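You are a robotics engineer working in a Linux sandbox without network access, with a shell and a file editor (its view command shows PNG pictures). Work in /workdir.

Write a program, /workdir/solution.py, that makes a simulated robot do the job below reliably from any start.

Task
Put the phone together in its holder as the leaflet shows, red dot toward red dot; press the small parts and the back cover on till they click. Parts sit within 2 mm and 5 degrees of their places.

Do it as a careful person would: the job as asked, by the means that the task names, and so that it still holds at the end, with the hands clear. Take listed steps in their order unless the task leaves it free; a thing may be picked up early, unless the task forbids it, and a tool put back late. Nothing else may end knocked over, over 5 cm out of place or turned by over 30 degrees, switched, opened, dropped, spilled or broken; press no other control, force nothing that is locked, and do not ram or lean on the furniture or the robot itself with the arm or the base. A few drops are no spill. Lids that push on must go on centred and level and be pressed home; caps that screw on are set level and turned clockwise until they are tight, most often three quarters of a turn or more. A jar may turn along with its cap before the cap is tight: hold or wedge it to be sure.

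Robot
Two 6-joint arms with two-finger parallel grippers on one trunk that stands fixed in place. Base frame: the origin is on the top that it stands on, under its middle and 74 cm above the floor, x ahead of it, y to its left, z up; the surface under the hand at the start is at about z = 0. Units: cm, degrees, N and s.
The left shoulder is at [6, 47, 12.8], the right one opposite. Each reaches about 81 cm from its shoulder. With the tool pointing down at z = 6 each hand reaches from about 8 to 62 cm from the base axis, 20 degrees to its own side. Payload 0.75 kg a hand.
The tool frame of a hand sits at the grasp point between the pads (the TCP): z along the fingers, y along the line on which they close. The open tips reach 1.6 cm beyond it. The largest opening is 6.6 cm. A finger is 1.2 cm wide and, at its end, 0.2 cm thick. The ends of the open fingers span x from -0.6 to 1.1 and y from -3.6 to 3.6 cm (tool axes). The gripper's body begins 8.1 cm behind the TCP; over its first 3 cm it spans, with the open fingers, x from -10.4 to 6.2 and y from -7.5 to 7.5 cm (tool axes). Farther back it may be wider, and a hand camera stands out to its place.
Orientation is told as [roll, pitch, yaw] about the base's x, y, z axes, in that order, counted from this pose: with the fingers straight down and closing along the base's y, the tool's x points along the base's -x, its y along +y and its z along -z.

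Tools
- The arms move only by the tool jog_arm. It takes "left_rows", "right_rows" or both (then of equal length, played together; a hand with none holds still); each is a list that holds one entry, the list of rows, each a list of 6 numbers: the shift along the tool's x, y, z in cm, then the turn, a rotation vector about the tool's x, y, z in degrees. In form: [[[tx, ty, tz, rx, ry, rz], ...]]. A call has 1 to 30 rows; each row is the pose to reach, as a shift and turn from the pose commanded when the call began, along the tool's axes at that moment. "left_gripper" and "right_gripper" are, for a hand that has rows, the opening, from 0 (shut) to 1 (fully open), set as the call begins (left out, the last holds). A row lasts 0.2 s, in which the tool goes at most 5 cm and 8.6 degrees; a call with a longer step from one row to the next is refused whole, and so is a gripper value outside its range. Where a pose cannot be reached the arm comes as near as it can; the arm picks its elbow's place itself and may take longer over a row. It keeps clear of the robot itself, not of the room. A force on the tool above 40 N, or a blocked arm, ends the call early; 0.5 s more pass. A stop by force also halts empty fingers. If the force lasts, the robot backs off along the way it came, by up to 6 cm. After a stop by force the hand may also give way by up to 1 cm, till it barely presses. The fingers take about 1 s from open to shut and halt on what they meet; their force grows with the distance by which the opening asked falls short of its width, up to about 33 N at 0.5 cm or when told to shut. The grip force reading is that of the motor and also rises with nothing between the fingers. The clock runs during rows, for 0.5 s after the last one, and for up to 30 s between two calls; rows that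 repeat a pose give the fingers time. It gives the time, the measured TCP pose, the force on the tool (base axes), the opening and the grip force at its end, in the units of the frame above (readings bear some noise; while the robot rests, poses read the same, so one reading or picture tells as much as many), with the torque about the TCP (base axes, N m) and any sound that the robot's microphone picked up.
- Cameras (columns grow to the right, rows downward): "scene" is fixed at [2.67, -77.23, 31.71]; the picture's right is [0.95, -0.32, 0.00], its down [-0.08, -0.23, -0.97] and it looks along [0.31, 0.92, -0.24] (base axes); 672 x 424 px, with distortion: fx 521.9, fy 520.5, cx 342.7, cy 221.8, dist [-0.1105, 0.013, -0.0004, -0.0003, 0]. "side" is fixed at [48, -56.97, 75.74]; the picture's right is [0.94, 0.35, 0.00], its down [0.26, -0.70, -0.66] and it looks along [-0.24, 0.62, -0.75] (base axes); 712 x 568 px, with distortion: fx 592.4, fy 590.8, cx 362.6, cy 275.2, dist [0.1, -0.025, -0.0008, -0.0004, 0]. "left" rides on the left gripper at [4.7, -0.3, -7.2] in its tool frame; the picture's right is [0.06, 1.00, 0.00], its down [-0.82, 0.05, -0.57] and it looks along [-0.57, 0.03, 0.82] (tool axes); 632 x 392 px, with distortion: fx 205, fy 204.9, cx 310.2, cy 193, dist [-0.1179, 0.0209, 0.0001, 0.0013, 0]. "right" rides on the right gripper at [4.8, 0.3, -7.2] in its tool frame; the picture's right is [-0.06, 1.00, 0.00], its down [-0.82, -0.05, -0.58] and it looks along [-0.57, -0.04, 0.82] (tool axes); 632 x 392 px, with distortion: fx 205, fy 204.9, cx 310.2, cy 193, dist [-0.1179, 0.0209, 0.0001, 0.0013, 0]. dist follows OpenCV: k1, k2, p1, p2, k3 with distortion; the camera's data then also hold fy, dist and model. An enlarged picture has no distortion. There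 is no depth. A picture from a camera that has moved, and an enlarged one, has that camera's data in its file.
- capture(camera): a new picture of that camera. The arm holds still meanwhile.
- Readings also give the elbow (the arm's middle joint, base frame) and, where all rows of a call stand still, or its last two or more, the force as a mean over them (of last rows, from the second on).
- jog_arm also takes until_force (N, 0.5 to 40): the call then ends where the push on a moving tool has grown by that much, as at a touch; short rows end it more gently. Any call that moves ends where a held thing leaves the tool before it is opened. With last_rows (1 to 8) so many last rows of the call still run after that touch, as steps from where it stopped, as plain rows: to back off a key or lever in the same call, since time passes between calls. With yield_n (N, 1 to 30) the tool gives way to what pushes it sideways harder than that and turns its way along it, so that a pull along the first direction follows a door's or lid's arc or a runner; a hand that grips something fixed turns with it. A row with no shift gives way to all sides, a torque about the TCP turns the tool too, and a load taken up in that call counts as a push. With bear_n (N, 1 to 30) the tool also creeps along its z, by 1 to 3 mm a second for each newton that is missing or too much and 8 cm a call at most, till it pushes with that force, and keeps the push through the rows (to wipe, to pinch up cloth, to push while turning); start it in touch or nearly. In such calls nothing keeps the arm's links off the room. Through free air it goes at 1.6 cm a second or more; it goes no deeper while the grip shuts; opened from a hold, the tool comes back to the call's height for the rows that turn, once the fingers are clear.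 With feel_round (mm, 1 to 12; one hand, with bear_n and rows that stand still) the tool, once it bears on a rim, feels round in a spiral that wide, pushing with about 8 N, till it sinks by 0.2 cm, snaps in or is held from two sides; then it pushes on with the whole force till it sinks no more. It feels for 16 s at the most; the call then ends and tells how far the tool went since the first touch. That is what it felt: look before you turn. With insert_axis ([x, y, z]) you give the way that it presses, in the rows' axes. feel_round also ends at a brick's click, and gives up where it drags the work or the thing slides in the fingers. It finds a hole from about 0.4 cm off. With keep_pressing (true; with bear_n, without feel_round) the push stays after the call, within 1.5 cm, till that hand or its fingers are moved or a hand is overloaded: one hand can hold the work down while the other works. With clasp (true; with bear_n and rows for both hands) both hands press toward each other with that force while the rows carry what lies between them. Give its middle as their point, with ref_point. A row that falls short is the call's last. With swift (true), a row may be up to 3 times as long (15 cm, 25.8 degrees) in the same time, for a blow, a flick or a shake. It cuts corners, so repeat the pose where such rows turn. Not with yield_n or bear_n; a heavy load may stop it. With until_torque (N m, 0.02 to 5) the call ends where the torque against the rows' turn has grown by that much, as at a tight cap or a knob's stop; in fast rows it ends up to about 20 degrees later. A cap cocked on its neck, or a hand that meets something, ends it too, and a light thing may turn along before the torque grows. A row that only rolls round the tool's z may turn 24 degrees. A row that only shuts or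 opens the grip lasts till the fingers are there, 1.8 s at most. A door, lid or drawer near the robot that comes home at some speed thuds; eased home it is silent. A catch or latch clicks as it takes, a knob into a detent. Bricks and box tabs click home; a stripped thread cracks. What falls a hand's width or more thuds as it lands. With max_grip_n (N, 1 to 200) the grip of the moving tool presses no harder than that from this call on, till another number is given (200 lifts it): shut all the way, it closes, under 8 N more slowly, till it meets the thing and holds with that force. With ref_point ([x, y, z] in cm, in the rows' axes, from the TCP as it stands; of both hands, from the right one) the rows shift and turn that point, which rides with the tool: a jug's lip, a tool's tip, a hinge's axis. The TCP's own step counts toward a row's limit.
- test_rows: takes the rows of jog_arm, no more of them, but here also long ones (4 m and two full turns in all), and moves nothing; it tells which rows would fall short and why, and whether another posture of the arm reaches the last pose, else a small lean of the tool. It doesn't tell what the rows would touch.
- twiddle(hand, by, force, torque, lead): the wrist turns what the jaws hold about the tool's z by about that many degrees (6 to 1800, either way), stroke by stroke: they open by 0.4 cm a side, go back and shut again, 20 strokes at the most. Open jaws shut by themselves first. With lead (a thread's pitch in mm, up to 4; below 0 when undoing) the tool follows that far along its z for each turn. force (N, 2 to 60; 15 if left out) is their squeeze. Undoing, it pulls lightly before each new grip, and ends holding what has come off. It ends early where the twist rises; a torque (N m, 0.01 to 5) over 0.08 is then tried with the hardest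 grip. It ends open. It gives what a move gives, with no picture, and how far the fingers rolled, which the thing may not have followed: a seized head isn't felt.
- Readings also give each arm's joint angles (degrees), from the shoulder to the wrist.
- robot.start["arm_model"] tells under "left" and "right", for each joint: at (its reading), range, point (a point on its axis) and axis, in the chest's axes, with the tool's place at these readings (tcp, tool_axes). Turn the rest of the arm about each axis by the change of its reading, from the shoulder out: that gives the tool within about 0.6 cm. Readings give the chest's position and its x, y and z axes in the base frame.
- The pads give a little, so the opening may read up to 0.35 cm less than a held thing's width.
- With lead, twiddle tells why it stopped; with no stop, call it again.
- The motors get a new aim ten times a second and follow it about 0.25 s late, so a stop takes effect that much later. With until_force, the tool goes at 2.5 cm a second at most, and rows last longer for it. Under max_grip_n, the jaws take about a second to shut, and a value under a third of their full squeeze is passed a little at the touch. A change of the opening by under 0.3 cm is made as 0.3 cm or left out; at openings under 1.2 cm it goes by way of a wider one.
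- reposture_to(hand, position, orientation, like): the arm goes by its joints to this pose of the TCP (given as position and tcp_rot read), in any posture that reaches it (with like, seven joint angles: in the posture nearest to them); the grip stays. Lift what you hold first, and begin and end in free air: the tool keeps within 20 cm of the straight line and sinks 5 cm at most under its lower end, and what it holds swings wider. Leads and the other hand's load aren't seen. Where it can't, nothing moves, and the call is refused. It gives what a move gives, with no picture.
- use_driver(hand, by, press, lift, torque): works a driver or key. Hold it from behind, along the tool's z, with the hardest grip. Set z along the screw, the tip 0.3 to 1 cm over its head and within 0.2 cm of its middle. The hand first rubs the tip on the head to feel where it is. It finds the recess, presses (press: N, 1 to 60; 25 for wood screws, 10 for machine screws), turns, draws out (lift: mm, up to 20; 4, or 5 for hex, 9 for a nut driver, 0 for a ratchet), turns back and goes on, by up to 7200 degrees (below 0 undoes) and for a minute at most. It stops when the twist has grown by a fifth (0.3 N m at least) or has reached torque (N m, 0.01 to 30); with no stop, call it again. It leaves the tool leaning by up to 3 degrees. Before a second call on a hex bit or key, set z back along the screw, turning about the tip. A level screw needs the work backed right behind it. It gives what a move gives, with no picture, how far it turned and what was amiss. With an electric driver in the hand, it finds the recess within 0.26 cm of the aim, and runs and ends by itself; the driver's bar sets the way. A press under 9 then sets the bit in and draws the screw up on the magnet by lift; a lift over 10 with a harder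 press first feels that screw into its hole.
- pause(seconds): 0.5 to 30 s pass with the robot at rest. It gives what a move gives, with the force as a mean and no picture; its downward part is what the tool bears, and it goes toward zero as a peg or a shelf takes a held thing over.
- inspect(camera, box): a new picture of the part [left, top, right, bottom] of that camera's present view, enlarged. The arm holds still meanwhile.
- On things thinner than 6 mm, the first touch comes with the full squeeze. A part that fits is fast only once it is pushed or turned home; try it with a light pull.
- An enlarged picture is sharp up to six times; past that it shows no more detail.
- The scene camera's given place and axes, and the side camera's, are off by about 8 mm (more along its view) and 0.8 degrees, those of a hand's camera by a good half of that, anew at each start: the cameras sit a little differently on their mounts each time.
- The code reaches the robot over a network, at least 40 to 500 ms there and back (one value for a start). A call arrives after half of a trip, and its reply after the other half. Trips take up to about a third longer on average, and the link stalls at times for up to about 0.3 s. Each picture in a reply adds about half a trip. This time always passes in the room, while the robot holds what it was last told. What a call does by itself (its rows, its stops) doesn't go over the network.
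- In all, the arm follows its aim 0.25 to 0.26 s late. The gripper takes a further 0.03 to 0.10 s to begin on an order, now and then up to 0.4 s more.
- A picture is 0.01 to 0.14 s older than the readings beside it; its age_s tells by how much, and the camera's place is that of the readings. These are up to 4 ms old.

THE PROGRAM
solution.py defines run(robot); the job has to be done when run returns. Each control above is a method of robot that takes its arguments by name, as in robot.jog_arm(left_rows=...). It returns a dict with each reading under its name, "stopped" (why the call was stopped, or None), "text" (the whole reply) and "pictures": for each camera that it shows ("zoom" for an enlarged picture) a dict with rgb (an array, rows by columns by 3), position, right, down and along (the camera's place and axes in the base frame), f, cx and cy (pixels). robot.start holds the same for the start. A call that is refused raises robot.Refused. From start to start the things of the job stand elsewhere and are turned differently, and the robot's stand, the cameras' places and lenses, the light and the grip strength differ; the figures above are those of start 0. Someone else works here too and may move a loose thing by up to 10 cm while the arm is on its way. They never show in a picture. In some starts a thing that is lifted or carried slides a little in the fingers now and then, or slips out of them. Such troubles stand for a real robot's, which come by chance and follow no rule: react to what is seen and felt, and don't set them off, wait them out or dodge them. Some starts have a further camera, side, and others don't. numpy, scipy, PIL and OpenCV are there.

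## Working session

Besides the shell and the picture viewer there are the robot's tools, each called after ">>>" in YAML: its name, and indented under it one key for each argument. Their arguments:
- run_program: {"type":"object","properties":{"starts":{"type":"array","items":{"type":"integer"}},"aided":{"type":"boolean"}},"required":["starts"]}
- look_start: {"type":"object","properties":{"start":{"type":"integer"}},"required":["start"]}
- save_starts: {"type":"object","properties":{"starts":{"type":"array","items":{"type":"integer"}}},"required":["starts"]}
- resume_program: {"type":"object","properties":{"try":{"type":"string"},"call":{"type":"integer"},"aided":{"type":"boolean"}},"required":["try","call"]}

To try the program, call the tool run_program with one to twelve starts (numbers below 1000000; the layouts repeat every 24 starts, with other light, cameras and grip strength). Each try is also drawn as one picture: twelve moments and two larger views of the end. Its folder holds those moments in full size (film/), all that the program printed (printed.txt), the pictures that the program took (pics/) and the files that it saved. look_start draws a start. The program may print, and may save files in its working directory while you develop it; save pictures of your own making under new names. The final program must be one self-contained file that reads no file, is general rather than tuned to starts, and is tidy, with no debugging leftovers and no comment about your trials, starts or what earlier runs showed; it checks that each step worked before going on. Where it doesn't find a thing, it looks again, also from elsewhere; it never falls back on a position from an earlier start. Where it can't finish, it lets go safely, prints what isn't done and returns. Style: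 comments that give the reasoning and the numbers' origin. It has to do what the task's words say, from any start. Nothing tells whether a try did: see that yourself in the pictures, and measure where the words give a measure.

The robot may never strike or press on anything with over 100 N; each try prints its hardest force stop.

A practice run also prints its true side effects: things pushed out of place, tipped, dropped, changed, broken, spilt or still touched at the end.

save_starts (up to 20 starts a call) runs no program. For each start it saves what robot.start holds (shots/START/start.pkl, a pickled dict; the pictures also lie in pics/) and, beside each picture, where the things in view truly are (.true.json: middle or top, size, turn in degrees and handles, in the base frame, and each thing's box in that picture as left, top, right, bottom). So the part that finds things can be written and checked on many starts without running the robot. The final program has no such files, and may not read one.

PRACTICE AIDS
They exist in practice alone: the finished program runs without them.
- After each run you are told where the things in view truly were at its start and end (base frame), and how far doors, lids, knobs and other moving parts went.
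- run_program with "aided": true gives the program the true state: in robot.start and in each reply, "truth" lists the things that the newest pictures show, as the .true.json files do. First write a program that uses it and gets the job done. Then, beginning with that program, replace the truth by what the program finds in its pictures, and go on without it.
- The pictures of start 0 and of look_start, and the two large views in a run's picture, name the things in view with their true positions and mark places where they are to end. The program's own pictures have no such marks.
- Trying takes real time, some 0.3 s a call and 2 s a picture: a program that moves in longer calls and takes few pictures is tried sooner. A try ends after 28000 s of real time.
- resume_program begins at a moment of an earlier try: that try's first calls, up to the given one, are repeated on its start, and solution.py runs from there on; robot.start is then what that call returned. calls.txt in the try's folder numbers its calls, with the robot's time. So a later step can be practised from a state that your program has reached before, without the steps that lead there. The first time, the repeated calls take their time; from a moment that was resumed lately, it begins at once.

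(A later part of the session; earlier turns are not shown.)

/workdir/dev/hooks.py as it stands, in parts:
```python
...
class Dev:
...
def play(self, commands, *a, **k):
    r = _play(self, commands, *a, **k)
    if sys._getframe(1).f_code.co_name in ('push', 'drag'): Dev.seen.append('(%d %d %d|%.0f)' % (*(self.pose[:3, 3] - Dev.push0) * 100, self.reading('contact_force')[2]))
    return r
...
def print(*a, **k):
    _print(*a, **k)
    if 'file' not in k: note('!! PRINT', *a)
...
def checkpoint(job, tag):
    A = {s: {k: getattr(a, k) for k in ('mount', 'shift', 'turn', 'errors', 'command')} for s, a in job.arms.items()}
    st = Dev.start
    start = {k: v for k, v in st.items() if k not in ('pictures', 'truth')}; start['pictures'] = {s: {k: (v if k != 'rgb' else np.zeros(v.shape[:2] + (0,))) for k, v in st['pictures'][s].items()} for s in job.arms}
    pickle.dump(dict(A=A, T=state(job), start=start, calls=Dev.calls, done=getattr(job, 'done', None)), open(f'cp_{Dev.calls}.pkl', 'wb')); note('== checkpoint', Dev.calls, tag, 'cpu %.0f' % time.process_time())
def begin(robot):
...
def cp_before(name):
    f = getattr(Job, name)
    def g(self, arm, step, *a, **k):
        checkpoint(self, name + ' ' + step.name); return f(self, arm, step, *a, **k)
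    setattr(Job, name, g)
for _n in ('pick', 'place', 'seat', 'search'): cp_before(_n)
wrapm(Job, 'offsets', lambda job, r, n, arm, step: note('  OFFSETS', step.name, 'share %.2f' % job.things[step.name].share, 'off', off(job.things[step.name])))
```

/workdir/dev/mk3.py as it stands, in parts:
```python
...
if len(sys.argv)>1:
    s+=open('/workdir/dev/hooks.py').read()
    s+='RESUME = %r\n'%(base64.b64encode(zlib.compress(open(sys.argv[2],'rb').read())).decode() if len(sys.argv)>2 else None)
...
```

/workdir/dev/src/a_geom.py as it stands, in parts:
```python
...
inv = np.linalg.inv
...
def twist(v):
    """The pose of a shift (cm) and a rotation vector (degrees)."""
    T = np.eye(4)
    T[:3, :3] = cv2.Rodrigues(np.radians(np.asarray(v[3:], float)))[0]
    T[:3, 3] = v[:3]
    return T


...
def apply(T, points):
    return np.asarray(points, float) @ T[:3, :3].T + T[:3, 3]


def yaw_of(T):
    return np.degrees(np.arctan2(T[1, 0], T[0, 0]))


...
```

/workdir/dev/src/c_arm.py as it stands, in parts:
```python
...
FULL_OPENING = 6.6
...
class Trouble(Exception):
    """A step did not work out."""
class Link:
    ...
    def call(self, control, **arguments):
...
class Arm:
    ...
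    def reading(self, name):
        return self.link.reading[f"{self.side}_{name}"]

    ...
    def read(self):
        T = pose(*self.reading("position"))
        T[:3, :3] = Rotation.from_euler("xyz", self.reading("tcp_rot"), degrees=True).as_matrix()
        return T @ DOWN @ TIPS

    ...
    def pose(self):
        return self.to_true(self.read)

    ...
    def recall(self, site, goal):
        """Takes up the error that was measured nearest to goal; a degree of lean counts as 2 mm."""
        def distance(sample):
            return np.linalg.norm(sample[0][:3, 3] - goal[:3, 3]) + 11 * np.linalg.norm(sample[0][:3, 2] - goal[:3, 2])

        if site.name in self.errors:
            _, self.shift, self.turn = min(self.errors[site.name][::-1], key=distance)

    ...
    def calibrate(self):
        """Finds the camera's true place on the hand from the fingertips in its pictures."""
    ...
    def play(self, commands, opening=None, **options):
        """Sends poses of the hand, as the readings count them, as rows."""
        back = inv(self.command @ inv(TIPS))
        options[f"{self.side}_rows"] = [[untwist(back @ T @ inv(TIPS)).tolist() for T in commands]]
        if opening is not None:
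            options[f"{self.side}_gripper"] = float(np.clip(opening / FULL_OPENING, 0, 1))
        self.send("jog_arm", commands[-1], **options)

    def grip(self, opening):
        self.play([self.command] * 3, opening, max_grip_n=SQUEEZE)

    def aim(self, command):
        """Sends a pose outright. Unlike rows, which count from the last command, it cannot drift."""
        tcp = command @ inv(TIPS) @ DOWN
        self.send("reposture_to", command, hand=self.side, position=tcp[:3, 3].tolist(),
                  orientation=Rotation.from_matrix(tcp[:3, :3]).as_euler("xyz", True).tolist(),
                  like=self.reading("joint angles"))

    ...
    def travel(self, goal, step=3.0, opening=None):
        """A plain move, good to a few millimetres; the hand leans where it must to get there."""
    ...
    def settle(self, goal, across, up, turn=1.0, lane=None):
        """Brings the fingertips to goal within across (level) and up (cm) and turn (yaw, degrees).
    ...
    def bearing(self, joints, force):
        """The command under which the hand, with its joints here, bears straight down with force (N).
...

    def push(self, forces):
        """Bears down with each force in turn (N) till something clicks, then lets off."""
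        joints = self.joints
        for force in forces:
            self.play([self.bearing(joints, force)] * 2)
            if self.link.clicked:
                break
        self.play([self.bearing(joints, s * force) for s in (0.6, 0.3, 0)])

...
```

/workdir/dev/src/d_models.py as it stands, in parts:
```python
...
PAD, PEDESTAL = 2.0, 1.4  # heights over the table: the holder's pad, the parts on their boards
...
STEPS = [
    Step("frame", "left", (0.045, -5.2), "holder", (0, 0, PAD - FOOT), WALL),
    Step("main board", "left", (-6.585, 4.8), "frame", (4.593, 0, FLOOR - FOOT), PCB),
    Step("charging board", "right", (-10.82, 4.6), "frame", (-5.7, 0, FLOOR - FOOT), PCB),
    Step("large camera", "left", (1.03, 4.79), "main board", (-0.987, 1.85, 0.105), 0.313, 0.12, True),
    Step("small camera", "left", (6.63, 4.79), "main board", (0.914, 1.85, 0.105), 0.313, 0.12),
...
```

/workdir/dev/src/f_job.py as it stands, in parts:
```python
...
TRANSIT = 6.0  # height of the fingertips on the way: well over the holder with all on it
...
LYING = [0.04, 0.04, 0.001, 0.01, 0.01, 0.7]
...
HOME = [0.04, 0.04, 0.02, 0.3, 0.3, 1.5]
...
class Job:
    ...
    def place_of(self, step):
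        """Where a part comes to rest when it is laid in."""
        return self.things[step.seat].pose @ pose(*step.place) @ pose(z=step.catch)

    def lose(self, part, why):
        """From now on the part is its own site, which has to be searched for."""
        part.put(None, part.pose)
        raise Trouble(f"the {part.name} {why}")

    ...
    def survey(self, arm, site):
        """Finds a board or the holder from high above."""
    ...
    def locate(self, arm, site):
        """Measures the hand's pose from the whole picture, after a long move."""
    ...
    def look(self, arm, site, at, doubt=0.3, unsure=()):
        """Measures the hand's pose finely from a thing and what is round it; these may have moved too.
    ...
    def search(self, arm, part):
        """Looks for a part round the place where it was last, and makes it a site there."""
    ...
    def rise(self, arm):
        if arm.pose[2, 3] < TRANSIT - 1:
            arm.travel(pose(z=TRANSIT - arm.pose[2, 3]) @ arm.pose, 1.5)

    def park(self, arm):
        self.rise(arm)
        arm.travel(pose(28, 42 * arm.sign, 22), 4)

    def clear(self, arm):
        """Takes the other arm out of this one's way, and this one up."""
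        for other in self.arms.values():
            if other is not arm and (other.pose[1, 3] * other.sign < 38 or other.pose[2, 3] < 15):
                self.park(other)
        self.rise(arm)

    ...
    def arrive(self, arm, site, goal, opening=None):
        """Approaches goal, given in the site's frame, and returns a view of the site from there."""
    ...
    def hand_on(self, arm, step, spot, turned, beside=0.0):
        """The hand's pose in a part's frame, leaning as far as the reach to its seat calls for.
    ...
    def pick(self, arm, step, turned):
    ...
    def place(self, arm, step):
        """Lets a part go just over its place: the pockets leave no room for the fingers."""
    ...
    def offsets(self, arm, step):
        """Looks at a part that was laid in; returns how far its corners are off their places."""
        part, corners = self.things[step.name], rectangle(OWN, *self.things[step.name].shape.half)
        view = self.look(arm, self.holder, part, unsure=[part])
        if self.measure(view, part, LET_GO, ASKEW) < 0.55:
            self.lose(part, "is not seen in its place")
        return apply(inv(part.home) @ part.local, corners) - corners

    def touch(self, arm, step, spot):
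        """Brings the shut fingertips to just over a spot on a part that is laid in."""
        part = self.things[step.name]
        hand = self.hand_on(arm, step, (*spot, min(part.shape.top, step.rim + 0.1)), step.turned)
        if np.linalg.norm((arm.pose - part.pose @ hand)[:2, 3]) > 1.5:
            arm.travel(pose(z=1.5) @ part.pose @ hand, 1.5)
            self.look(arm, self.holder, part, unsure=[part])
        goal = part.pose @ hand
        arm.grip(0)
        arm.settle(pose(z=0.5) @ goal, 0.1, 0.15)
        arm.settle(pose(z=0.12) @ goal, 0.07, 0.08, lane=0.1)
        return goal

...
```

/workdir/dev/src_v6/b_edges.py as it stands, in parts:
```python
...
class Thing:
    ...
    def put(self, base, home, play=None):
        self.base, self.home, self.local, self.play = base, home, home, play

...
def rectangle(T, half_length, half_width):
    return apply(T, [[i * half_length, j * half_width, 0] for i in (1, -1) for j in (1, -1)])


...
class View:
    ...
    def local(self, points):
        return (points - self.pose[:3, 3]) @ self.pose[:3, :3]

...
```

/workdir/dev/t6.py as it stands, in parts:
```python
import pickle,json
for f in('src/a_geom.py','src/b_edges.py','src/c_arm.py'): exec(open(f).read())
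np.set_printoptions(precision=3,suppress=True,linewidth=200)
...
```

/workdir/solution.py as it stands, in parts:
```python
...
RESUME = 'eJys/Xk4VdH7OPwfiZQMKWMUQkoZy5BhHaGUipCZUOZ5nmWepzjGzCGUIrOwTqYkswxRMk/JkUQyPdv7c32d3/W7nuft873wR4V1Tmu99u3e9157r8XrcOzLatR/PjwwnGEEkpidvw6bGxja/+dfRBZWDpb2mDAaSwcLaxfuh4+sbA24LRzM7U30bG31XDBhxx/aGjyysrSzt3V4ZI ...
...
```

```bash
cd /workdir/dev; rm -rf src_v7; cp -r src src_v7; python3 - <<'E'
import re
p='src/c_arm.py'; s=open(p).read()
a=s.index('    def push(self, forces):')
s=s[:a]+'''    def bear(self, joints, *forces):
        self.play([self.bearing(joints, force) for force in forces])

    def push(self):
        """Bears down harder and harder till something clicks, then lets off."""
        joints = self.joints
        for force in range(4, 36, 3):  # push fits take up to 30 N, and the robot stops at 40
            self.bear(joints, force, force)
            if self.link.clicked:
                break
        self.bear(joints, 0.6 * force, 0.3 * force, 0)

    def drag(self, shift, force):
        """Bears down with force (N) and draws what is under the fingertips along by shift (cm, level)."""
        joints, way, pull = self.joints, shift / np.linalg.norm(shift), np.zeros(2)
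        self.bear(joints, force, force, force)
        start = self.read[:2, 3]
        for _ in range(12):
            left = start + shift - self.read[:2, 3]
            if left @ way < 0.02 or self.link.clicked:
                break
            pull += 0.6 * left + 0.08 * way
            self.play([pose(*pull) @ self.bearing(joints, force)] * 2)
        # The sideways pull goes first, or it would draw the thing on as the weight comes off.
        self.bear(self.joints, force, force, force / 2, 0)
'''
open(p,'w').write(s)

p='src/f_job.py'; s=open(p).read()
a=s.index('    def touch(self, arm, step, spot):')
s=s[:a]+'''    def touch(self, arm, part, hand):
        """Brings the shut fingertips to just over a part that is laid in; hand counts in its frame."""
        if np.linalg.norm((arm.pose - part.pose @ hand)[:2, 3]) > 1.0:
            arm.travel(pose(z=1.3) @ part.pose @ hand, 1.5)
            self.look(arm, self.holder, part, unsure=[part])
        arm.grip(0)
        arm.settle(pose(z=0.5) @ part.pose @ hand, 0.1, 0.15)
        arm.settle(pose(z=0.12) @ part.pose @ hand, 0.07, 0.08, lane=0.1)

    def press_strip(self):
        """One hand holds the main board down by its shield while the other presses the strip home.

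        The strip's catch bears on the main board, which only lies in the frame and would tip: 5 N
        at the far plug, 7.6 cm before the board's edge, need 12 N at the shield, 3.1 cm behind it.
        """
        back = inv(self.things["frame"].pose)
        pressing, holding = sorted(self.arms.values(), key=lambda arm: apply(back, arm.chain.shoulder)[0])
        for arm, name, spot in ((holding, "shield", pose(1.1, 0.5, 0.093, 180)),
                                (pressing, "connector strip", pose(-1.7, 0, 0.025))):
            # With their tips 8 cm apart, the grippers clear each other when both lean back by 38
            # degrees. The corner on the camera's side is then what touches.
            part, hand = self.things[name], spot @ twist([0, 0, 0, 0, -38, 0]) @ pose(0.5)
            over = pose(z=4) @ part.pose @ pose(-2 * spot[0, 0]) @ hand
            arm.recall(self.holder, over)
            arm.travel(over, 2.0, FULL_OPENING)
            arm.aim(arm.command)
            if not self.locate(arm, self.holder):
                raise Trouble(f"the {arm.side} hand does not see the holder")
            self.touch(arm, part, hand)
        joints = holding.joints
        holding.bear(joints, 6, 14, 24, 24)
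        pressing.push()
        holding.bear(joints, 14, 6, 0)
        self.rise(holding)
        self.park(pressing)
        self.rise(holding)

    def seat(self, arm, step):
        """Checks a part that was laid in, draws it into place where it hangs, and presses it home."""
        part, pressed = self.things[step.name], False
        top = min(part.shape.top, step.rim + 0.1)
        for _ in range(7):
            if arm.pose[2, 3] > TRANSIT - 1:
                hand = self.place_of(step) @ self.hand_on(arm, step, (0, 0, top), step.turned)
                self.arrive(arm, self.holder, inv(self.holder.pose) @ hand, FULL_OPENING)
                arm.travel(pose(z=2) @ hand, 1.0)
            off = self.offsets(arm, step)
            level, high = np.hypot(*off[:, :2].T), np.abs(off[:, 2]).max()
            if self.link.clicked or not step.catch and level.max() < 0.17 and high < 0.17:
                part.home, part.play = pose(*step.place), HOME if step.catch else LYING
                part.local = pose(*part.local[:2, 3], step.place[2], yaw_of(part.local))
                return
            if level.max() > 0.8:
                break
            # The sockets' lead-ins take up about 1 mm. After a press in vain it is centred first.
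            pressed = step.catch and (level.mean() < 0.07 or level.max() < 0.2 and not pressed)
            if pressed and step.name == "connector strip":
                self.press_strip()
                continue
            # It is drawn at the middle, or toward the corner that is farthest off, which also turns it.
            weights = 0.25 + 0.6 * (level - level.mean()) / (level.sum() + 1e-6) * (not pressed)
            spot = weights @ rectangle(pose(z=top), *part.shape.half)
            self.touch(arm, part, self.hand_on(arm, step, spot, step.turned))
            if pressed:
                arm.push()
            else:
                arm.drag(-self.place_of(step)[:2, :2] @ (weights @ off)[:2], 3 if step.catch else 5)
            arm.travel(pose(z=1.7) @ arm.pose, 0.7)
            arm.grip(FULL_OPENING)
        self.lose(part, "does not go into its place")

    def put_back(self, arm, step):
        """Lets a part go low over the pedestal that it came from."""
        part, site = self.things[step.name], self.things[step.board]
        hand = pose(*step.slot, PEDESTAL + 0.3) @ inv(part.home)
        self.arrive(arm, site, hand)
        arm.travel(site.pose @ hand, 1.0)
        arm.grip(FULL_OPENING)
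        part.put(None, site.pose @ pose(*step.slot, PEDESTAL))
        self.rise(arm)

    def regain(self, arm, part):
        """After a trouble: notes whether the hand still has the part, and takes the hand up."""
        self.link.call("pause", seconds=1.0)
        opening = arm.reading("opening")
        if part.base is arm and opening < 0.4:
            part.put(None, part.pose)
        if part.base is not arm and arm.reading("gripper_force") > 3 and opening > 0.4:
            arm.grip(opening + 0.8)
        self.rise(arm)

    def install(self, step):
        """Takes one part from wherever it is into its place, and starts over from there if need be."""
        arm, part = self.arms[step.board], self.things[step.name]
        self.link.clicked, strays, held = False, 0, 0
        for attempt in range(8):
            try:
                if attempt:
                    self.regain(arm, part)
                held = (held + 1) * (part.base is arm)
                if held == 2:
                    self.put_back(arm, step)
                if part.base is None:
                    self.search(arm, part)
                    # Something may stand in the fingers' way, so every other time they go across.
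                    across, strays = strays % 2 and part.shape.half.max() < 3.2, strays + 1
                    self.pick(arm, step, step.turned != across)
                elif part.base is self.things[step.board]:
                    self.pick(arm, step, step.turned)
                if part.base is arm:
                    self.place(arm, step)
                self.seat(arm, step)
                return
            except Trouble as trouble:
                print(f"Trying again, since {trouble}.")
        raise Trouble(f"the {part.name} could not be put in")

    def prepare(self):
        """Finds each hand camera's place on its hand, then the boards and the holder."""
        for arm in self.arms.values():
            for x, y in ((28, 42), (18, 46), (34, 34)):
                arm.aim(pose(x, y * arm.sign, 22))
                if arm.calibrate():
                    break
            else:
                raise Trouble(f"the {arm.side} camera does not see its fingers")
        for side, arm in self.arms.items():
            self.survey(arm, self.things[side])
            self.survey(arm, self.holder)
            self.park(arm)

    def finish(self):
        """Puts back what a hand still holds and takes both hands clear."""
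        for arm in sorted(self.arms.values(), key=lambda arm: arm.pose[2, 3]):
            try:
                for step in STEPS:
                    if self.things[step.name].base is arm:
                        self.put_back(arm, step)
                self.park(arm)
            except Trouble as trouble:
                print(f"The {arm.side} hand is not clear, since {trouble}.")


def run(robot):
    job, to_do = Job(robot), list(STEPS)
    try:
        job.prepare()
        while to_do:
            job.install(to_do[0])
            print(f"The {to_do.pop(0).name} is in its place.")
    except Trouble as trouble:
        print(f"Giving up, since {trouble}. Not done: {', '.join(step.name for step in to_do)}.")
    job.finish()
'''
open(p,'w').write(s)

p='hooks.py'; s=open(p).read()
s=s.replace("if sys._getframe(1).f_code.co_name in ('push', 'drag')","if {sys._getframe(i).f_code.co_name for i in (1, 2)} & {'push', 'drag'}")
s=s.replace("for _n in ('pick', 'place', 'seat', 'search'): cp_before(_n)","for _n in ('pick', 'place', 'seat', 'search', 'put_back'): cp_before(_n)")
open(p,'w').write(s)
E
cat > r1.py <<'E'
def run(robot):
    job=begin(robot)
    try:
        if RESUME is None: job.prepare(); job.done=0
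        for step in STEPS[job.done:]:
            job.install(step); print(step.name, Dev.calls); job.done+=1
    except Trouble as t: print('GAVE UP',t)
    finally: checkpoint(job,'end')
    job.finish()
E
python3 mk3.py r1.py ../runs/090_start1/cp_777.pkl
```

```text
(no output)
```

>>> resume_program:
  try: "090_start1"
  call: 777

```text
start 1: the program ran to its end; ended at 1309 s after 174 calls; force stops 0; side effects: none; picture: runs/097_start1/film.png
truly, at the start (base frame, cm): phone frame middle [19.6, 24.6, 1.8], turned -57.0 degrees; main board middle [24.4, 35.6, 1.5], turned -57.0 degrees; charging board middle [40.3, -18.6, 1.6], turned -101.0 degrees; phone battery middle [26.7, -35.9, 1.6], turned -101.0 degrees; large camera middle [28.6, 29.2, 1.6], turned -57.0 degrees; small camera middle [31.6, 24.5, 1.6], turned -57.0 degrees; loudspeaker middle [36.9, -23.5, 1.6], turned -101.0 degrees; vibration motor middle [41.7, -24.4, 1.6], turned -101.0 degrees; board shield middle [39.7, -34.8, 1.4], turned -101.0 degrees; connector strip middle [35.0, -33.9, 1.3], turned -101.0 degrees; back cover middle [29.2, -22.3, 1.5], turned -101.0 degrees; blue parts board middle [24.0, 27.4, 0.7], turned -57.0 degrees; blue parts board middle [33.8, -28.4, 0.7], turned -101.0 degrees; leaflet middle [61.9, -7.0, 13.3], turned -86.0 degrees
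truly, at the end (base frame, cm): phone frame middle [28.9, -1.5, 2.4], turned -90.0 degrees; main board middle [28.8, -6.0, 2.4], turned -90.0 degrees; charging board middle [28.8, 4.2, 2.4], turned -90.0 degrees; phone battery middle [28.9, -0.4, 2.5], turned -90.0 degrees; large camera middle [30.7, -5.0, 2.6], turned -90.0 degrees; small camera middle [30.7, -6.9, 2.6], turned -90.0 degrees; loudspeaker middle [27.4, 4.1, 2.5], turned -91.0 degrees; vibration motor middle [30.4, 4.1, 2.5], turned -90.0 degrees; connector strip middle [29.1, -0.3, 2.6], turned -90.0 degrees; back cover middle [28.9, -1.5, 2.9], turned -90.0 degrees; blue parts board middle [23.9, 27.4, 0.7], turned -57.0 degrees; blue parts board middle [33.5, -28.4, 0.7], turned -100.0 degrees
connector strip 846
back cover 948
```

```bash
cd /workdir/runs/097_start1; grep -vE "trace|grip|measure" log.txt | cut -c1-200
```

```text
[777 1005s] == checkpoint 777 seat connector strip cpu 0
[778 1005s]   look right holder 0 share 0.85 shift [0.15 0.67 0.01] turn [ 1.89  0.76 -0.05] z 4.15 | fram 0.79 [-1 -3  0] | main 0.62 [ 0 -4  1] | char 0.60 [ 3 -4  0] | conn 0.00 [0 0 0]
[778 1005s]   OFFSETS connector strip share 0.97 off [ 0.   -0.01  0.   -0.05  0.12 -0.05]
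[782 1010s]   locate right holder True 2 share 0.43 shift [0.86 0.36 0.18] turn [ 1.35  0.19 -1.29]
[785 1014s]   look right holder 3 share 0.84 shift [0.89 0.28 0.13] turn [ 0.88  0.03 -1.48] z 4.16 | fram 0.79 [-4 -1 -2] | main 0.54 [ 1 -3  0] | char 0.00 [0 0 0] | shie 0.39 [0 0 6]
[789 1021s]   settle True 3 calls [0.1  0.15] {} z 3.46 miss [ 0.06 -0.03 -0.  ] [-0.2  0.2  0.3] F [1.0, -0.1, -0.4]
[800 1054s]   settle True 11 calls [0.07 0.08] {'lane': 0.1} z 3.08 miss [-0.01  0.    0.06] [ 0.2  0.  -0. ] F [0.3, -1.1, 1.0]
[804 1061s]   locate left holder True 4 share 0.74 shift [0.47 0.4  0.2 ] turn [-1.2  -0.92  0.79]
[807 1065s]   look left holder 5 share 0.87 shift [0.44 0.39 0.18] turn [-0.99 -1.28  0.85] z 4.43 | fram 0.86 [ 2 -3  1] | main 0.22 [-1 -1  0] | char 0.68 [ 2 -3 -1] | conn 1.00 [-1 -3  1]
[813 1074s]   settle True 5 calls [0.1  0.15] {} z 3.67 miss [ 0.1  -0.01  0.11] [ 0.2  0.1 -0.6] F [0.5, 0.4, 0.6]
[829 1119s]   settle True 16 calls [0.07 0.08] {'lane': 0.1} z 3.29 miss [0.03 0.06 0.01] [-0.   0.2  0.1] F [-1.1, 0.9, 0.5]
[834 1125s]    REPLY jog_arm None ['heard: snap']
[835 1126s]      push True from [29.55  1.41  3.28] (1 2 -8|4) (-1 6 -13|7) (-2 7 -14|9) (-4 4 -22|10) (-5 4 -19|1)
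[843 1140s]   locate right holder True 6 share 0.76 shift [0.14 0.58 0.03] turn [2.21 0.92 0.12]
[846 1143s]   look right holder 7 share 0.85 shift [0.15 0.66 0.  ] turn [ 1.97  0.67 -0.06] z 4.92 | fram 0.74 [-3 -3  0] | main 0.52 [-3 -4  2] | char 0.65 [ 2 -3  0] | conn 0.95 [-1 -3  1]
[846 1143s]   OFFSETS connector strip share 0.96 off [-0.05 -0.04 -0.03 -0.15 -1.04 -0.16]
[846 1143s] !! PRINT connector strip 846
[846 1143s] == checkpoint 846 pick back cover cpu 3
[851 1148s]   locate right holder True 9 share 0.79 shift [0.13 0.66 0.02] turn [1.98 0.65 0.03]
[854 1152s]   look right holder 10 share 0.85 shift [0.14 0.67 0.  ] turn [ 1.89  0.51 -0.16] z 3.70 | fram 0.76 [-4 -3  0] | main 0.68 [-4 -5  2] | char 0.41 [ 2 -3  1]
[859 1158s]   locate right right True 11 share 1.00 shift [ 0.51 -0.17 -0.04] turn [ 2.05 -0.08 -1.12]
[862 1162s]   look right right 13 share 1.00 shift [ 0.53 -0.2  -0.08] turn [ 1.81 -0.16 -1.2 ] z 2.79 | back 1.00 [ 0 -1  0]
[864 1164s]   settle True 2 calls [0.1  0.15] {} z 1.97 miss [0.06 0.06 0.  ] [-0.2 -0.1 -0.1] F [-0.4, -0.5, 1.3]
[866 1165s]   look right right 14 share 1.00 shift [ 0.54 -0.19 -0.06] turn [ 1.82 -0.15 -1.25] z 1.99 | back 1.00 [0 0 0]
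[873 1186s]   settle True 7 calls [0.04 0.06] {'lane': 0.1} z 1.62 miss [0.02 0.03 0.01] [ 0. -0.  0.] F [-1.0, -0.4, 0.5]
[875 1187s]   look right right 15 share 1.00 shift [ 0.52 -0.18 -0.06] turn [ 1.83 -0.16 -1.28] z 1.58 | back 1.00 [0 0 0]
[881 1198s]   settle True 6 calls [0.1  0.06] {'lane': 0.06} z 0.72 miss [ 0.06 -0.02 -0.06] [0.2 0.8 0.2] F [-0.9, -0.8, 1.0]
[884 1201s]   look right right 16 share 1.00 shift [ 0.55 -0.2  -0.05] turn [ 1.82 -0.16 -1.3 ] z 0.64 | back 1.00 [ 1 16  1]
[887 1204s] == checkpoint 887 place back cover cpu 4
[895 1214s]   look right holder 20 share 1.00 shift [0.15 0.67 0.  ] turn [ 1.91  0.51 -0.09] z 4.26 | fram 0.00 [0 0 0] | main 0.00 [0 0 0] | char 0.00 [0 0 0]
[897 1216s]   settle True 2 calls [0.1  0.15] {} z 3.28 miss [-0.02  0.07  0.07] [-0.2 -0.   0.2] F [0.0, 0.1, 0.8]
[899 1217s]   look right holder 22 share 1.00 shift [ 0.15  0.67 -0.01] turn [ 1.91  0.51 -0.1 ] z 3.30 | fram 0.00 [0 0 0] | main 0.00 [0 0 0] | char 0.00 [0 0 0]
[909 1237s]   settle True 10 calls [0.03 0.07 0.16] {'lane': 0.05} z 2.98 miss [ 0.   -0.02 -0.03] [ 0.   0.2 -0. ] F [-0.3, -0.4, -0.9]
[911 1239s]   look right holder 24 share 0.99 shift [ 0.17  0.67 -0.02] turn [ 1.91  0.51 -0.09] z 2.95 | fram 0.00 [0 0 0] | main 0.00 [0 0 0] | char 0.00 [0 0 0]
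[912 1240s]   settle True 1 calls [0.03 0.07 0.16] {'lane': 0.05} z 2.98 miss [-0.01 -0.02 -0.01] [0.1 0.1 0. ] F [1.1, 1.5, -0.5]
[914 1241s]   look right holder 26 share 0.97 shift [ 0.16  0.67 -0.02] turn [ 1.91  0.51 -0.09] z 2.96 | fram 0.00 [0 0 0] | main 0.00 [0 0 0] | char 0.00 [0 0 0]
[925 1271s]   settle True 10 calls [0.1  0.08] {'lane': 0.07} z 3.23 miss [-0.    0.03 -0.06] [-0.  -0.2  0. ] F [-0.9, -0.1, -0.2]
[926 1273s] == checkpoint 926 seat back cover cpu 5
[928 1274s]   look right holder 27 share 0.88 shift [ 0.15  0.69 -0.01] turn [ 1.87  0.52 -0.14] z 4.19 | fram 0.00 [0 0 0] | main 0.00 [0 0 0] | char 0.00 [0 0 0] | back 0.99 [0 0 0]
[928 1274s]   OFFSETS back cover share 0.96 off [-0.09 -0.05 -0.02  0.01 -0.04 -0.07]
[930 1280s]   settle True 1 calls [0.1  0.15] {} z 3.70 miss [ 0.09  0.02 -0.14] [-0.1  0.1  0.1] F [3.4, 5.7, -0.2]
[935 1287s]   settle True 5 calls [0.07 0.08] {'lane': 0.1} z 3.32 miss [ 0.05 -0.03 -0.03] [ 0.   0.2 -0.1] F [1.2, 1.2, -0.5]
[943 1296s]    REPLY jog_arm None ['heard: snap']
[944 1297s]      push True from [29.35 -1.01  3.29] (-4 -6 -13|5) (-4 -6 -14|8) (-3 -5 -15|11) (-2 -5 -15|17) (-3 -5 -16|16) (-4 -5 -17|21) (-4 -5 -17|22) (-2 -9 -26|27) (-3 -9 -22|-1)
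[948 1302s]   look right holder 29 share 0.88 shift [0.16 0.66 0.02] turn [ 1.91  0.54 -0.05] z 4.78 | fram 0.00 [0 0 0] | main 0.00 [0 0 0] | char 0.00 [0 0 0] | back 0.96 [-9 -5 -1]
[948 1302s]   OFFSETS back cover share 0.92 off [-0.05 -0.03 -0.1  -0.42 -0.32 -0.29]
[948 1302s] !! PRINT back cover 948
[948 1302s] == checkpoint 948 end cpu 5
```

```bash
cd /workdir/dev; wc -l src/*.py hooks.py mk3.py r1.py; cat mk3.py; cat r1.py; cat hooks.py
```

```text
   56 src/a_geom.py
  243 src/b_edges.py
  383 src/c_arm.py
  112 src/d_models.py
   58 src/e_find.py
  485 src/f_job.py
   99 hooks.py
    8 mk3.py
    9 r1.py
 1453 total
import sys,glob,base64,zlib
# usage: mk3.py main.py [checkpoint]
s=''.join(open(f).read() for f in sorted(glob.glob('/workdir/dev/src/*.py')))
if len(sys.argv)>1:
    s+=open('/workdir/dev/hooks.py').read()
    s+='RESUME = %r\n'%(base64.b64encode(zlib.compress(open(sys.argv[2],'rb').read())).decode() if len(sys.argv)>2 else None)
    s+=open('/workdir/dev/'+sys.argv[1]).read()
compile(s,'s','exec'); open('/workdir/solution.py','w').write(s)
def run(robot):
    job=begin(robot)
    try:
        if RESUME is None: job.prepare(); job.done=0
        for step in STEPS[job.done:]:
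            job.install(step); print(step.name, Dev.calls); job.done+=1
    except Trouble as t: print('GAVE UP',t)
    finally: checkpoint(job,'end')
    job.finish()


# ======== development hooks
import pickle, base64, os, sys, traceback, zlib, time
np.set_printoptions(precision=2, suppress=True, linewidth=200)
class Dev:
    lastc = '-'; calls = 0; pics = 0; log = None; job = None; seen = []; views = []
def note(*a):
    if Dev.log is None: Dev.log = open('log.txt', 'w')
    print(f'[{Dev.calls} {Dev.job.link.reading["time_s"]:.0f}s]' if Dev.job else '', *a, file=Dev.log, flush=True)
_call = Link.call
def call(self, control, **k):
    try: r = _call(self, control, **k)
    except Trouble as e: Dev.calls += 1; note('   REFUSED', control, e); raise
    Dev.calls += 1; Dev.lastc = control
    extra = [l for l in r['text'].split('\n') if not l.startswith(('left', 'right', 'chest', 'time_s', 'stops so far'))]
    if r.get('heard') or control != 'inspect' and (extra or r.get('stopped')): note('   REPLY', control, r.get('stopped'), extra)
    return r
Link.call = call
def state(job): return {n: (None if t.base is None else t.base.name if isinstance(t.base, Thing) else '@' + t.base.side, t.home, t.local, t.play) for n, t in job.things.items()}
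def record(view, things, others, tag, arm=None):
    """Saves the picture and all poses; overlays are drawn offline."""
    os.makedirs('ov', exist_ok=True)
    pickle.dump(dict(jpg=cv2.imencode('.jpg', view.rgb.astype('u1'), [1, 96, cv2.IMWRITE_JPEG_SAMPLING_FACTOR, cv2.IMWRITE_JPEG_SAMPLING_FACTOR_444])[1], mask=cv2.imencode('.png', view.masked)[1], f=view.f, centre=view.centre, pose=view.pose,
                     T=state(Dev.job), arms={s: a.pose for s, a in Dev.job.arms.items()}, things=[t.name for t in things], others=[t.name for t in others], tag=tag, calls=Dev.calls), open(f'ov/{Dev.pics:04d}.pkl', 'wb'))
    Dev.pics += 1; return Dev.pics - 1
_fit = fit
def fit(views, things, loose, reaches, others=()):
    share = _fit(views, things, loose, reaches, others); Dev.last = (views, things, others, share); return share
def wrapm(cls, name, after):
    f = getattr(cls, name)
    def g(self, *a, **k):
        c = Dev.calls; r = f(self, *a, **k); after(self, r, Dev.calls - c, *a, **k); return r
    setattr(cls, name, g)
def off(t): return untwist(inv(t.home) @ t.local)
def after_look(job, r, n, arm, site, at, *a, **k):
    near = [t for t in job.on(site) if t.play and (t is at or t.name in ('frame', 'main board', 'charging board') and site is job.holder)]
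    note('  look', arm.side, site.name, record(r, job.on(site), [], 'look'), 'share %.2f' % Dev.last[3], 'shift', arm.shift, 'turn', untwist(arm.turn)[3:], 'z %.2f' % arm.pose[2, 3], *['| %s %.2f %s' % (t.name[:4], t.share, (off(t) * [100, 100, 100, 10, 10, 10]).round().astype(int)[[0, 1, 5]]) for t in near])
def after_locate(job, r, n, arm, site, *a, **k):
    note('  locate', arm.side, site.name, bool(r), record(Dev.last[0][0], job.on(site), [], 'locate') if site.local is not None else '', 'share %.2f' % Dev.last[3], 'shift', arm.shift, 'turn', untwist(arm.turn)[3:])
def after_measure(job, r, n, view, thing, *a, **k):
    v, b, o, s = Dev.last; s = r
    note('  measure', thing.name, 'in', getattr(thing.base, 'name', 'hand'), record(v[-1], b, o, 'measure'), 'share %.2f' % s, 'off', off(thing), 'local', untwist(inv(thing.local))[:3] if isinstance(thing.base, Arm) else thing.local[:3, 3])
def after_settle(arm, r, n, goal, *a, **k):
    note('  settle', r, n, 'calls', np.array(a), k, 'z %.2f' % goal[2, 3], 'miss', arm.pose[:3, 3] - goal[:3, 3], untwist(inv(goal) @ arm.pose)[3:].round(1), 'F', arm.reading('contact_force')); note('        trace', ' '.join(Dev.seen)); Dev.seen.clear()
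def after_grip(arm, r, n, *a, **k): note('  grip', a, k, arm.reading('opening'), arm.reading('gripper_force'))
def after_calibrate(arm, r, n): note('  calibrate', arm.side, r, 'share %.2f' % Dev.last[3], untwist(Dev.last[1][0].local))
wrapm(Job, 'look', after_look); wrapm(Job, 'locate', after_locate); wrapm(Job, 'survey', after_locate); wrapm(Job, 'measure', after_measure); wrapm(Arm, 'calibrate', after_calibrate)
_play = Arm.play
def play(self, commands, *a, **k):
    r = _play(self, commands, *a, **k)
    if {sys._getframe(i).f_code.co_name for i in (1, 2)} & {'push', 'drag'}: Dev.seen.append('(%d %d %d|%.0f)' % (*(self.pose[:3, 3] - Dev.push0) * 100, self.reading('contact_force')[2]))
    return r
Arm.play = play
_push = Arm.push
def push(self, *a, **k):
    Dev.push0 = self.pose[:3, 3]; r = _push(self, *a, **k); note('     push', self.link.clicked, 'from', Dev.push0, *Dev.seen); Dev.seen.clear(); return r
Arm.push = push
_drag = Arm.drag
def drag(self, *a, **k):
    Dev.push0 = self.pose[:3, 3]; r = _drag(self, *a, **k); note('     drag', a, 'from', Dev.push0, *Dev.seen); Dev.seen.clear(); return r
Arm.drag = drag
_print = print
def print(*a, **k):
    _print(*a, **k)
    if 'file' not in k: note('!! PRINT', *a)
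_miss = Arm.miss
def miss(self, goal):
    m = _miss(self, goal)
    if sys._getframe(1).f_code.co_name == 'settle': Dev.seen.append('%s(%d %d %d)' % (Dev.lastc[0], *(-m[:3] * 100)))
    return m
Arm.miss = miss
wrapm(Arm, 'settle', after_settle); wrapm(Arm, 'grip', after_grip)
def checkpoint(job, tag):
    A = {s: {k: getattr(a, k) for k in ('mount', 'shift', 'turn', 'errors', 'command')} for s, a in job.arms.items()}
    st = Dev.start
    start = {k: v for k, v in st.items() if k not in ('pictures', 'truth')}; start['pictures'] = {s: {k: (v if k != 'rgb' else np.zeros(v.shape[:2] + (0,))) for k, v in st['pictures'][s].items()} for s in job.arms}
    pickle.dump(dict(A=A, T=state(job), start=start, calls=Dev.calls, done=getattr(job, 'done', None)), open(f'cp_{Dev.calls}.pkl', 'wb')); note('== checkpoint', Dev.calls, tag, 'cpu %.0f' % time.process_time())
def begin(robot):
    if RESUME is None:
        Dev.start = robot.start; Dev.job = Job(robot); return Dev.job
    c = pickle.loads(zlib.decompress(base64.b64decode(RESUME)))
    class R:
        start = start0 = c['start']; Refused = robot.Refused
        def __getattr__(s, k): return getattr(robot, k)
    Dev.start = c['start']; job = Dev.job = Job(R()); Dev.calls = c['calls']
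    job.link.reading = robot.start if 'left_position' in robot.start else None
    if job.link.reading is None: job.link.call('pause', seconds=0.5)
    for s, a in job.arms.items(): a.__dict__.update(c['A'][s])
    if c.get('done') is not None: job.done = c['done']
    for n, (b, h, l, p) in c['T'].items(): job.things[n].put(None if b is None else job.arms[b[1:]] if b[0] == '@' else job.things[b], h, p); job.things[n].local = l
    return job
def cp_before(name):
    f = getattr(Job, name)
    def g(self, arm, step, *a, **k):
        checkpoint(self, name + ' ' + step.name); return f(self, arm, step, *a, **k)
    setattr(Job, name, g)
for _n in ('pick', 'place', 'seat', 'search', 'put_back'): cp_before(_n)
wrapm(Job, 'offsets', lambda job, r, n, arm, step: note('  OFFSETS', step.name, 'share %.2f' % job.things[step.name].share, 'off', off(job.things[step.name])))
```

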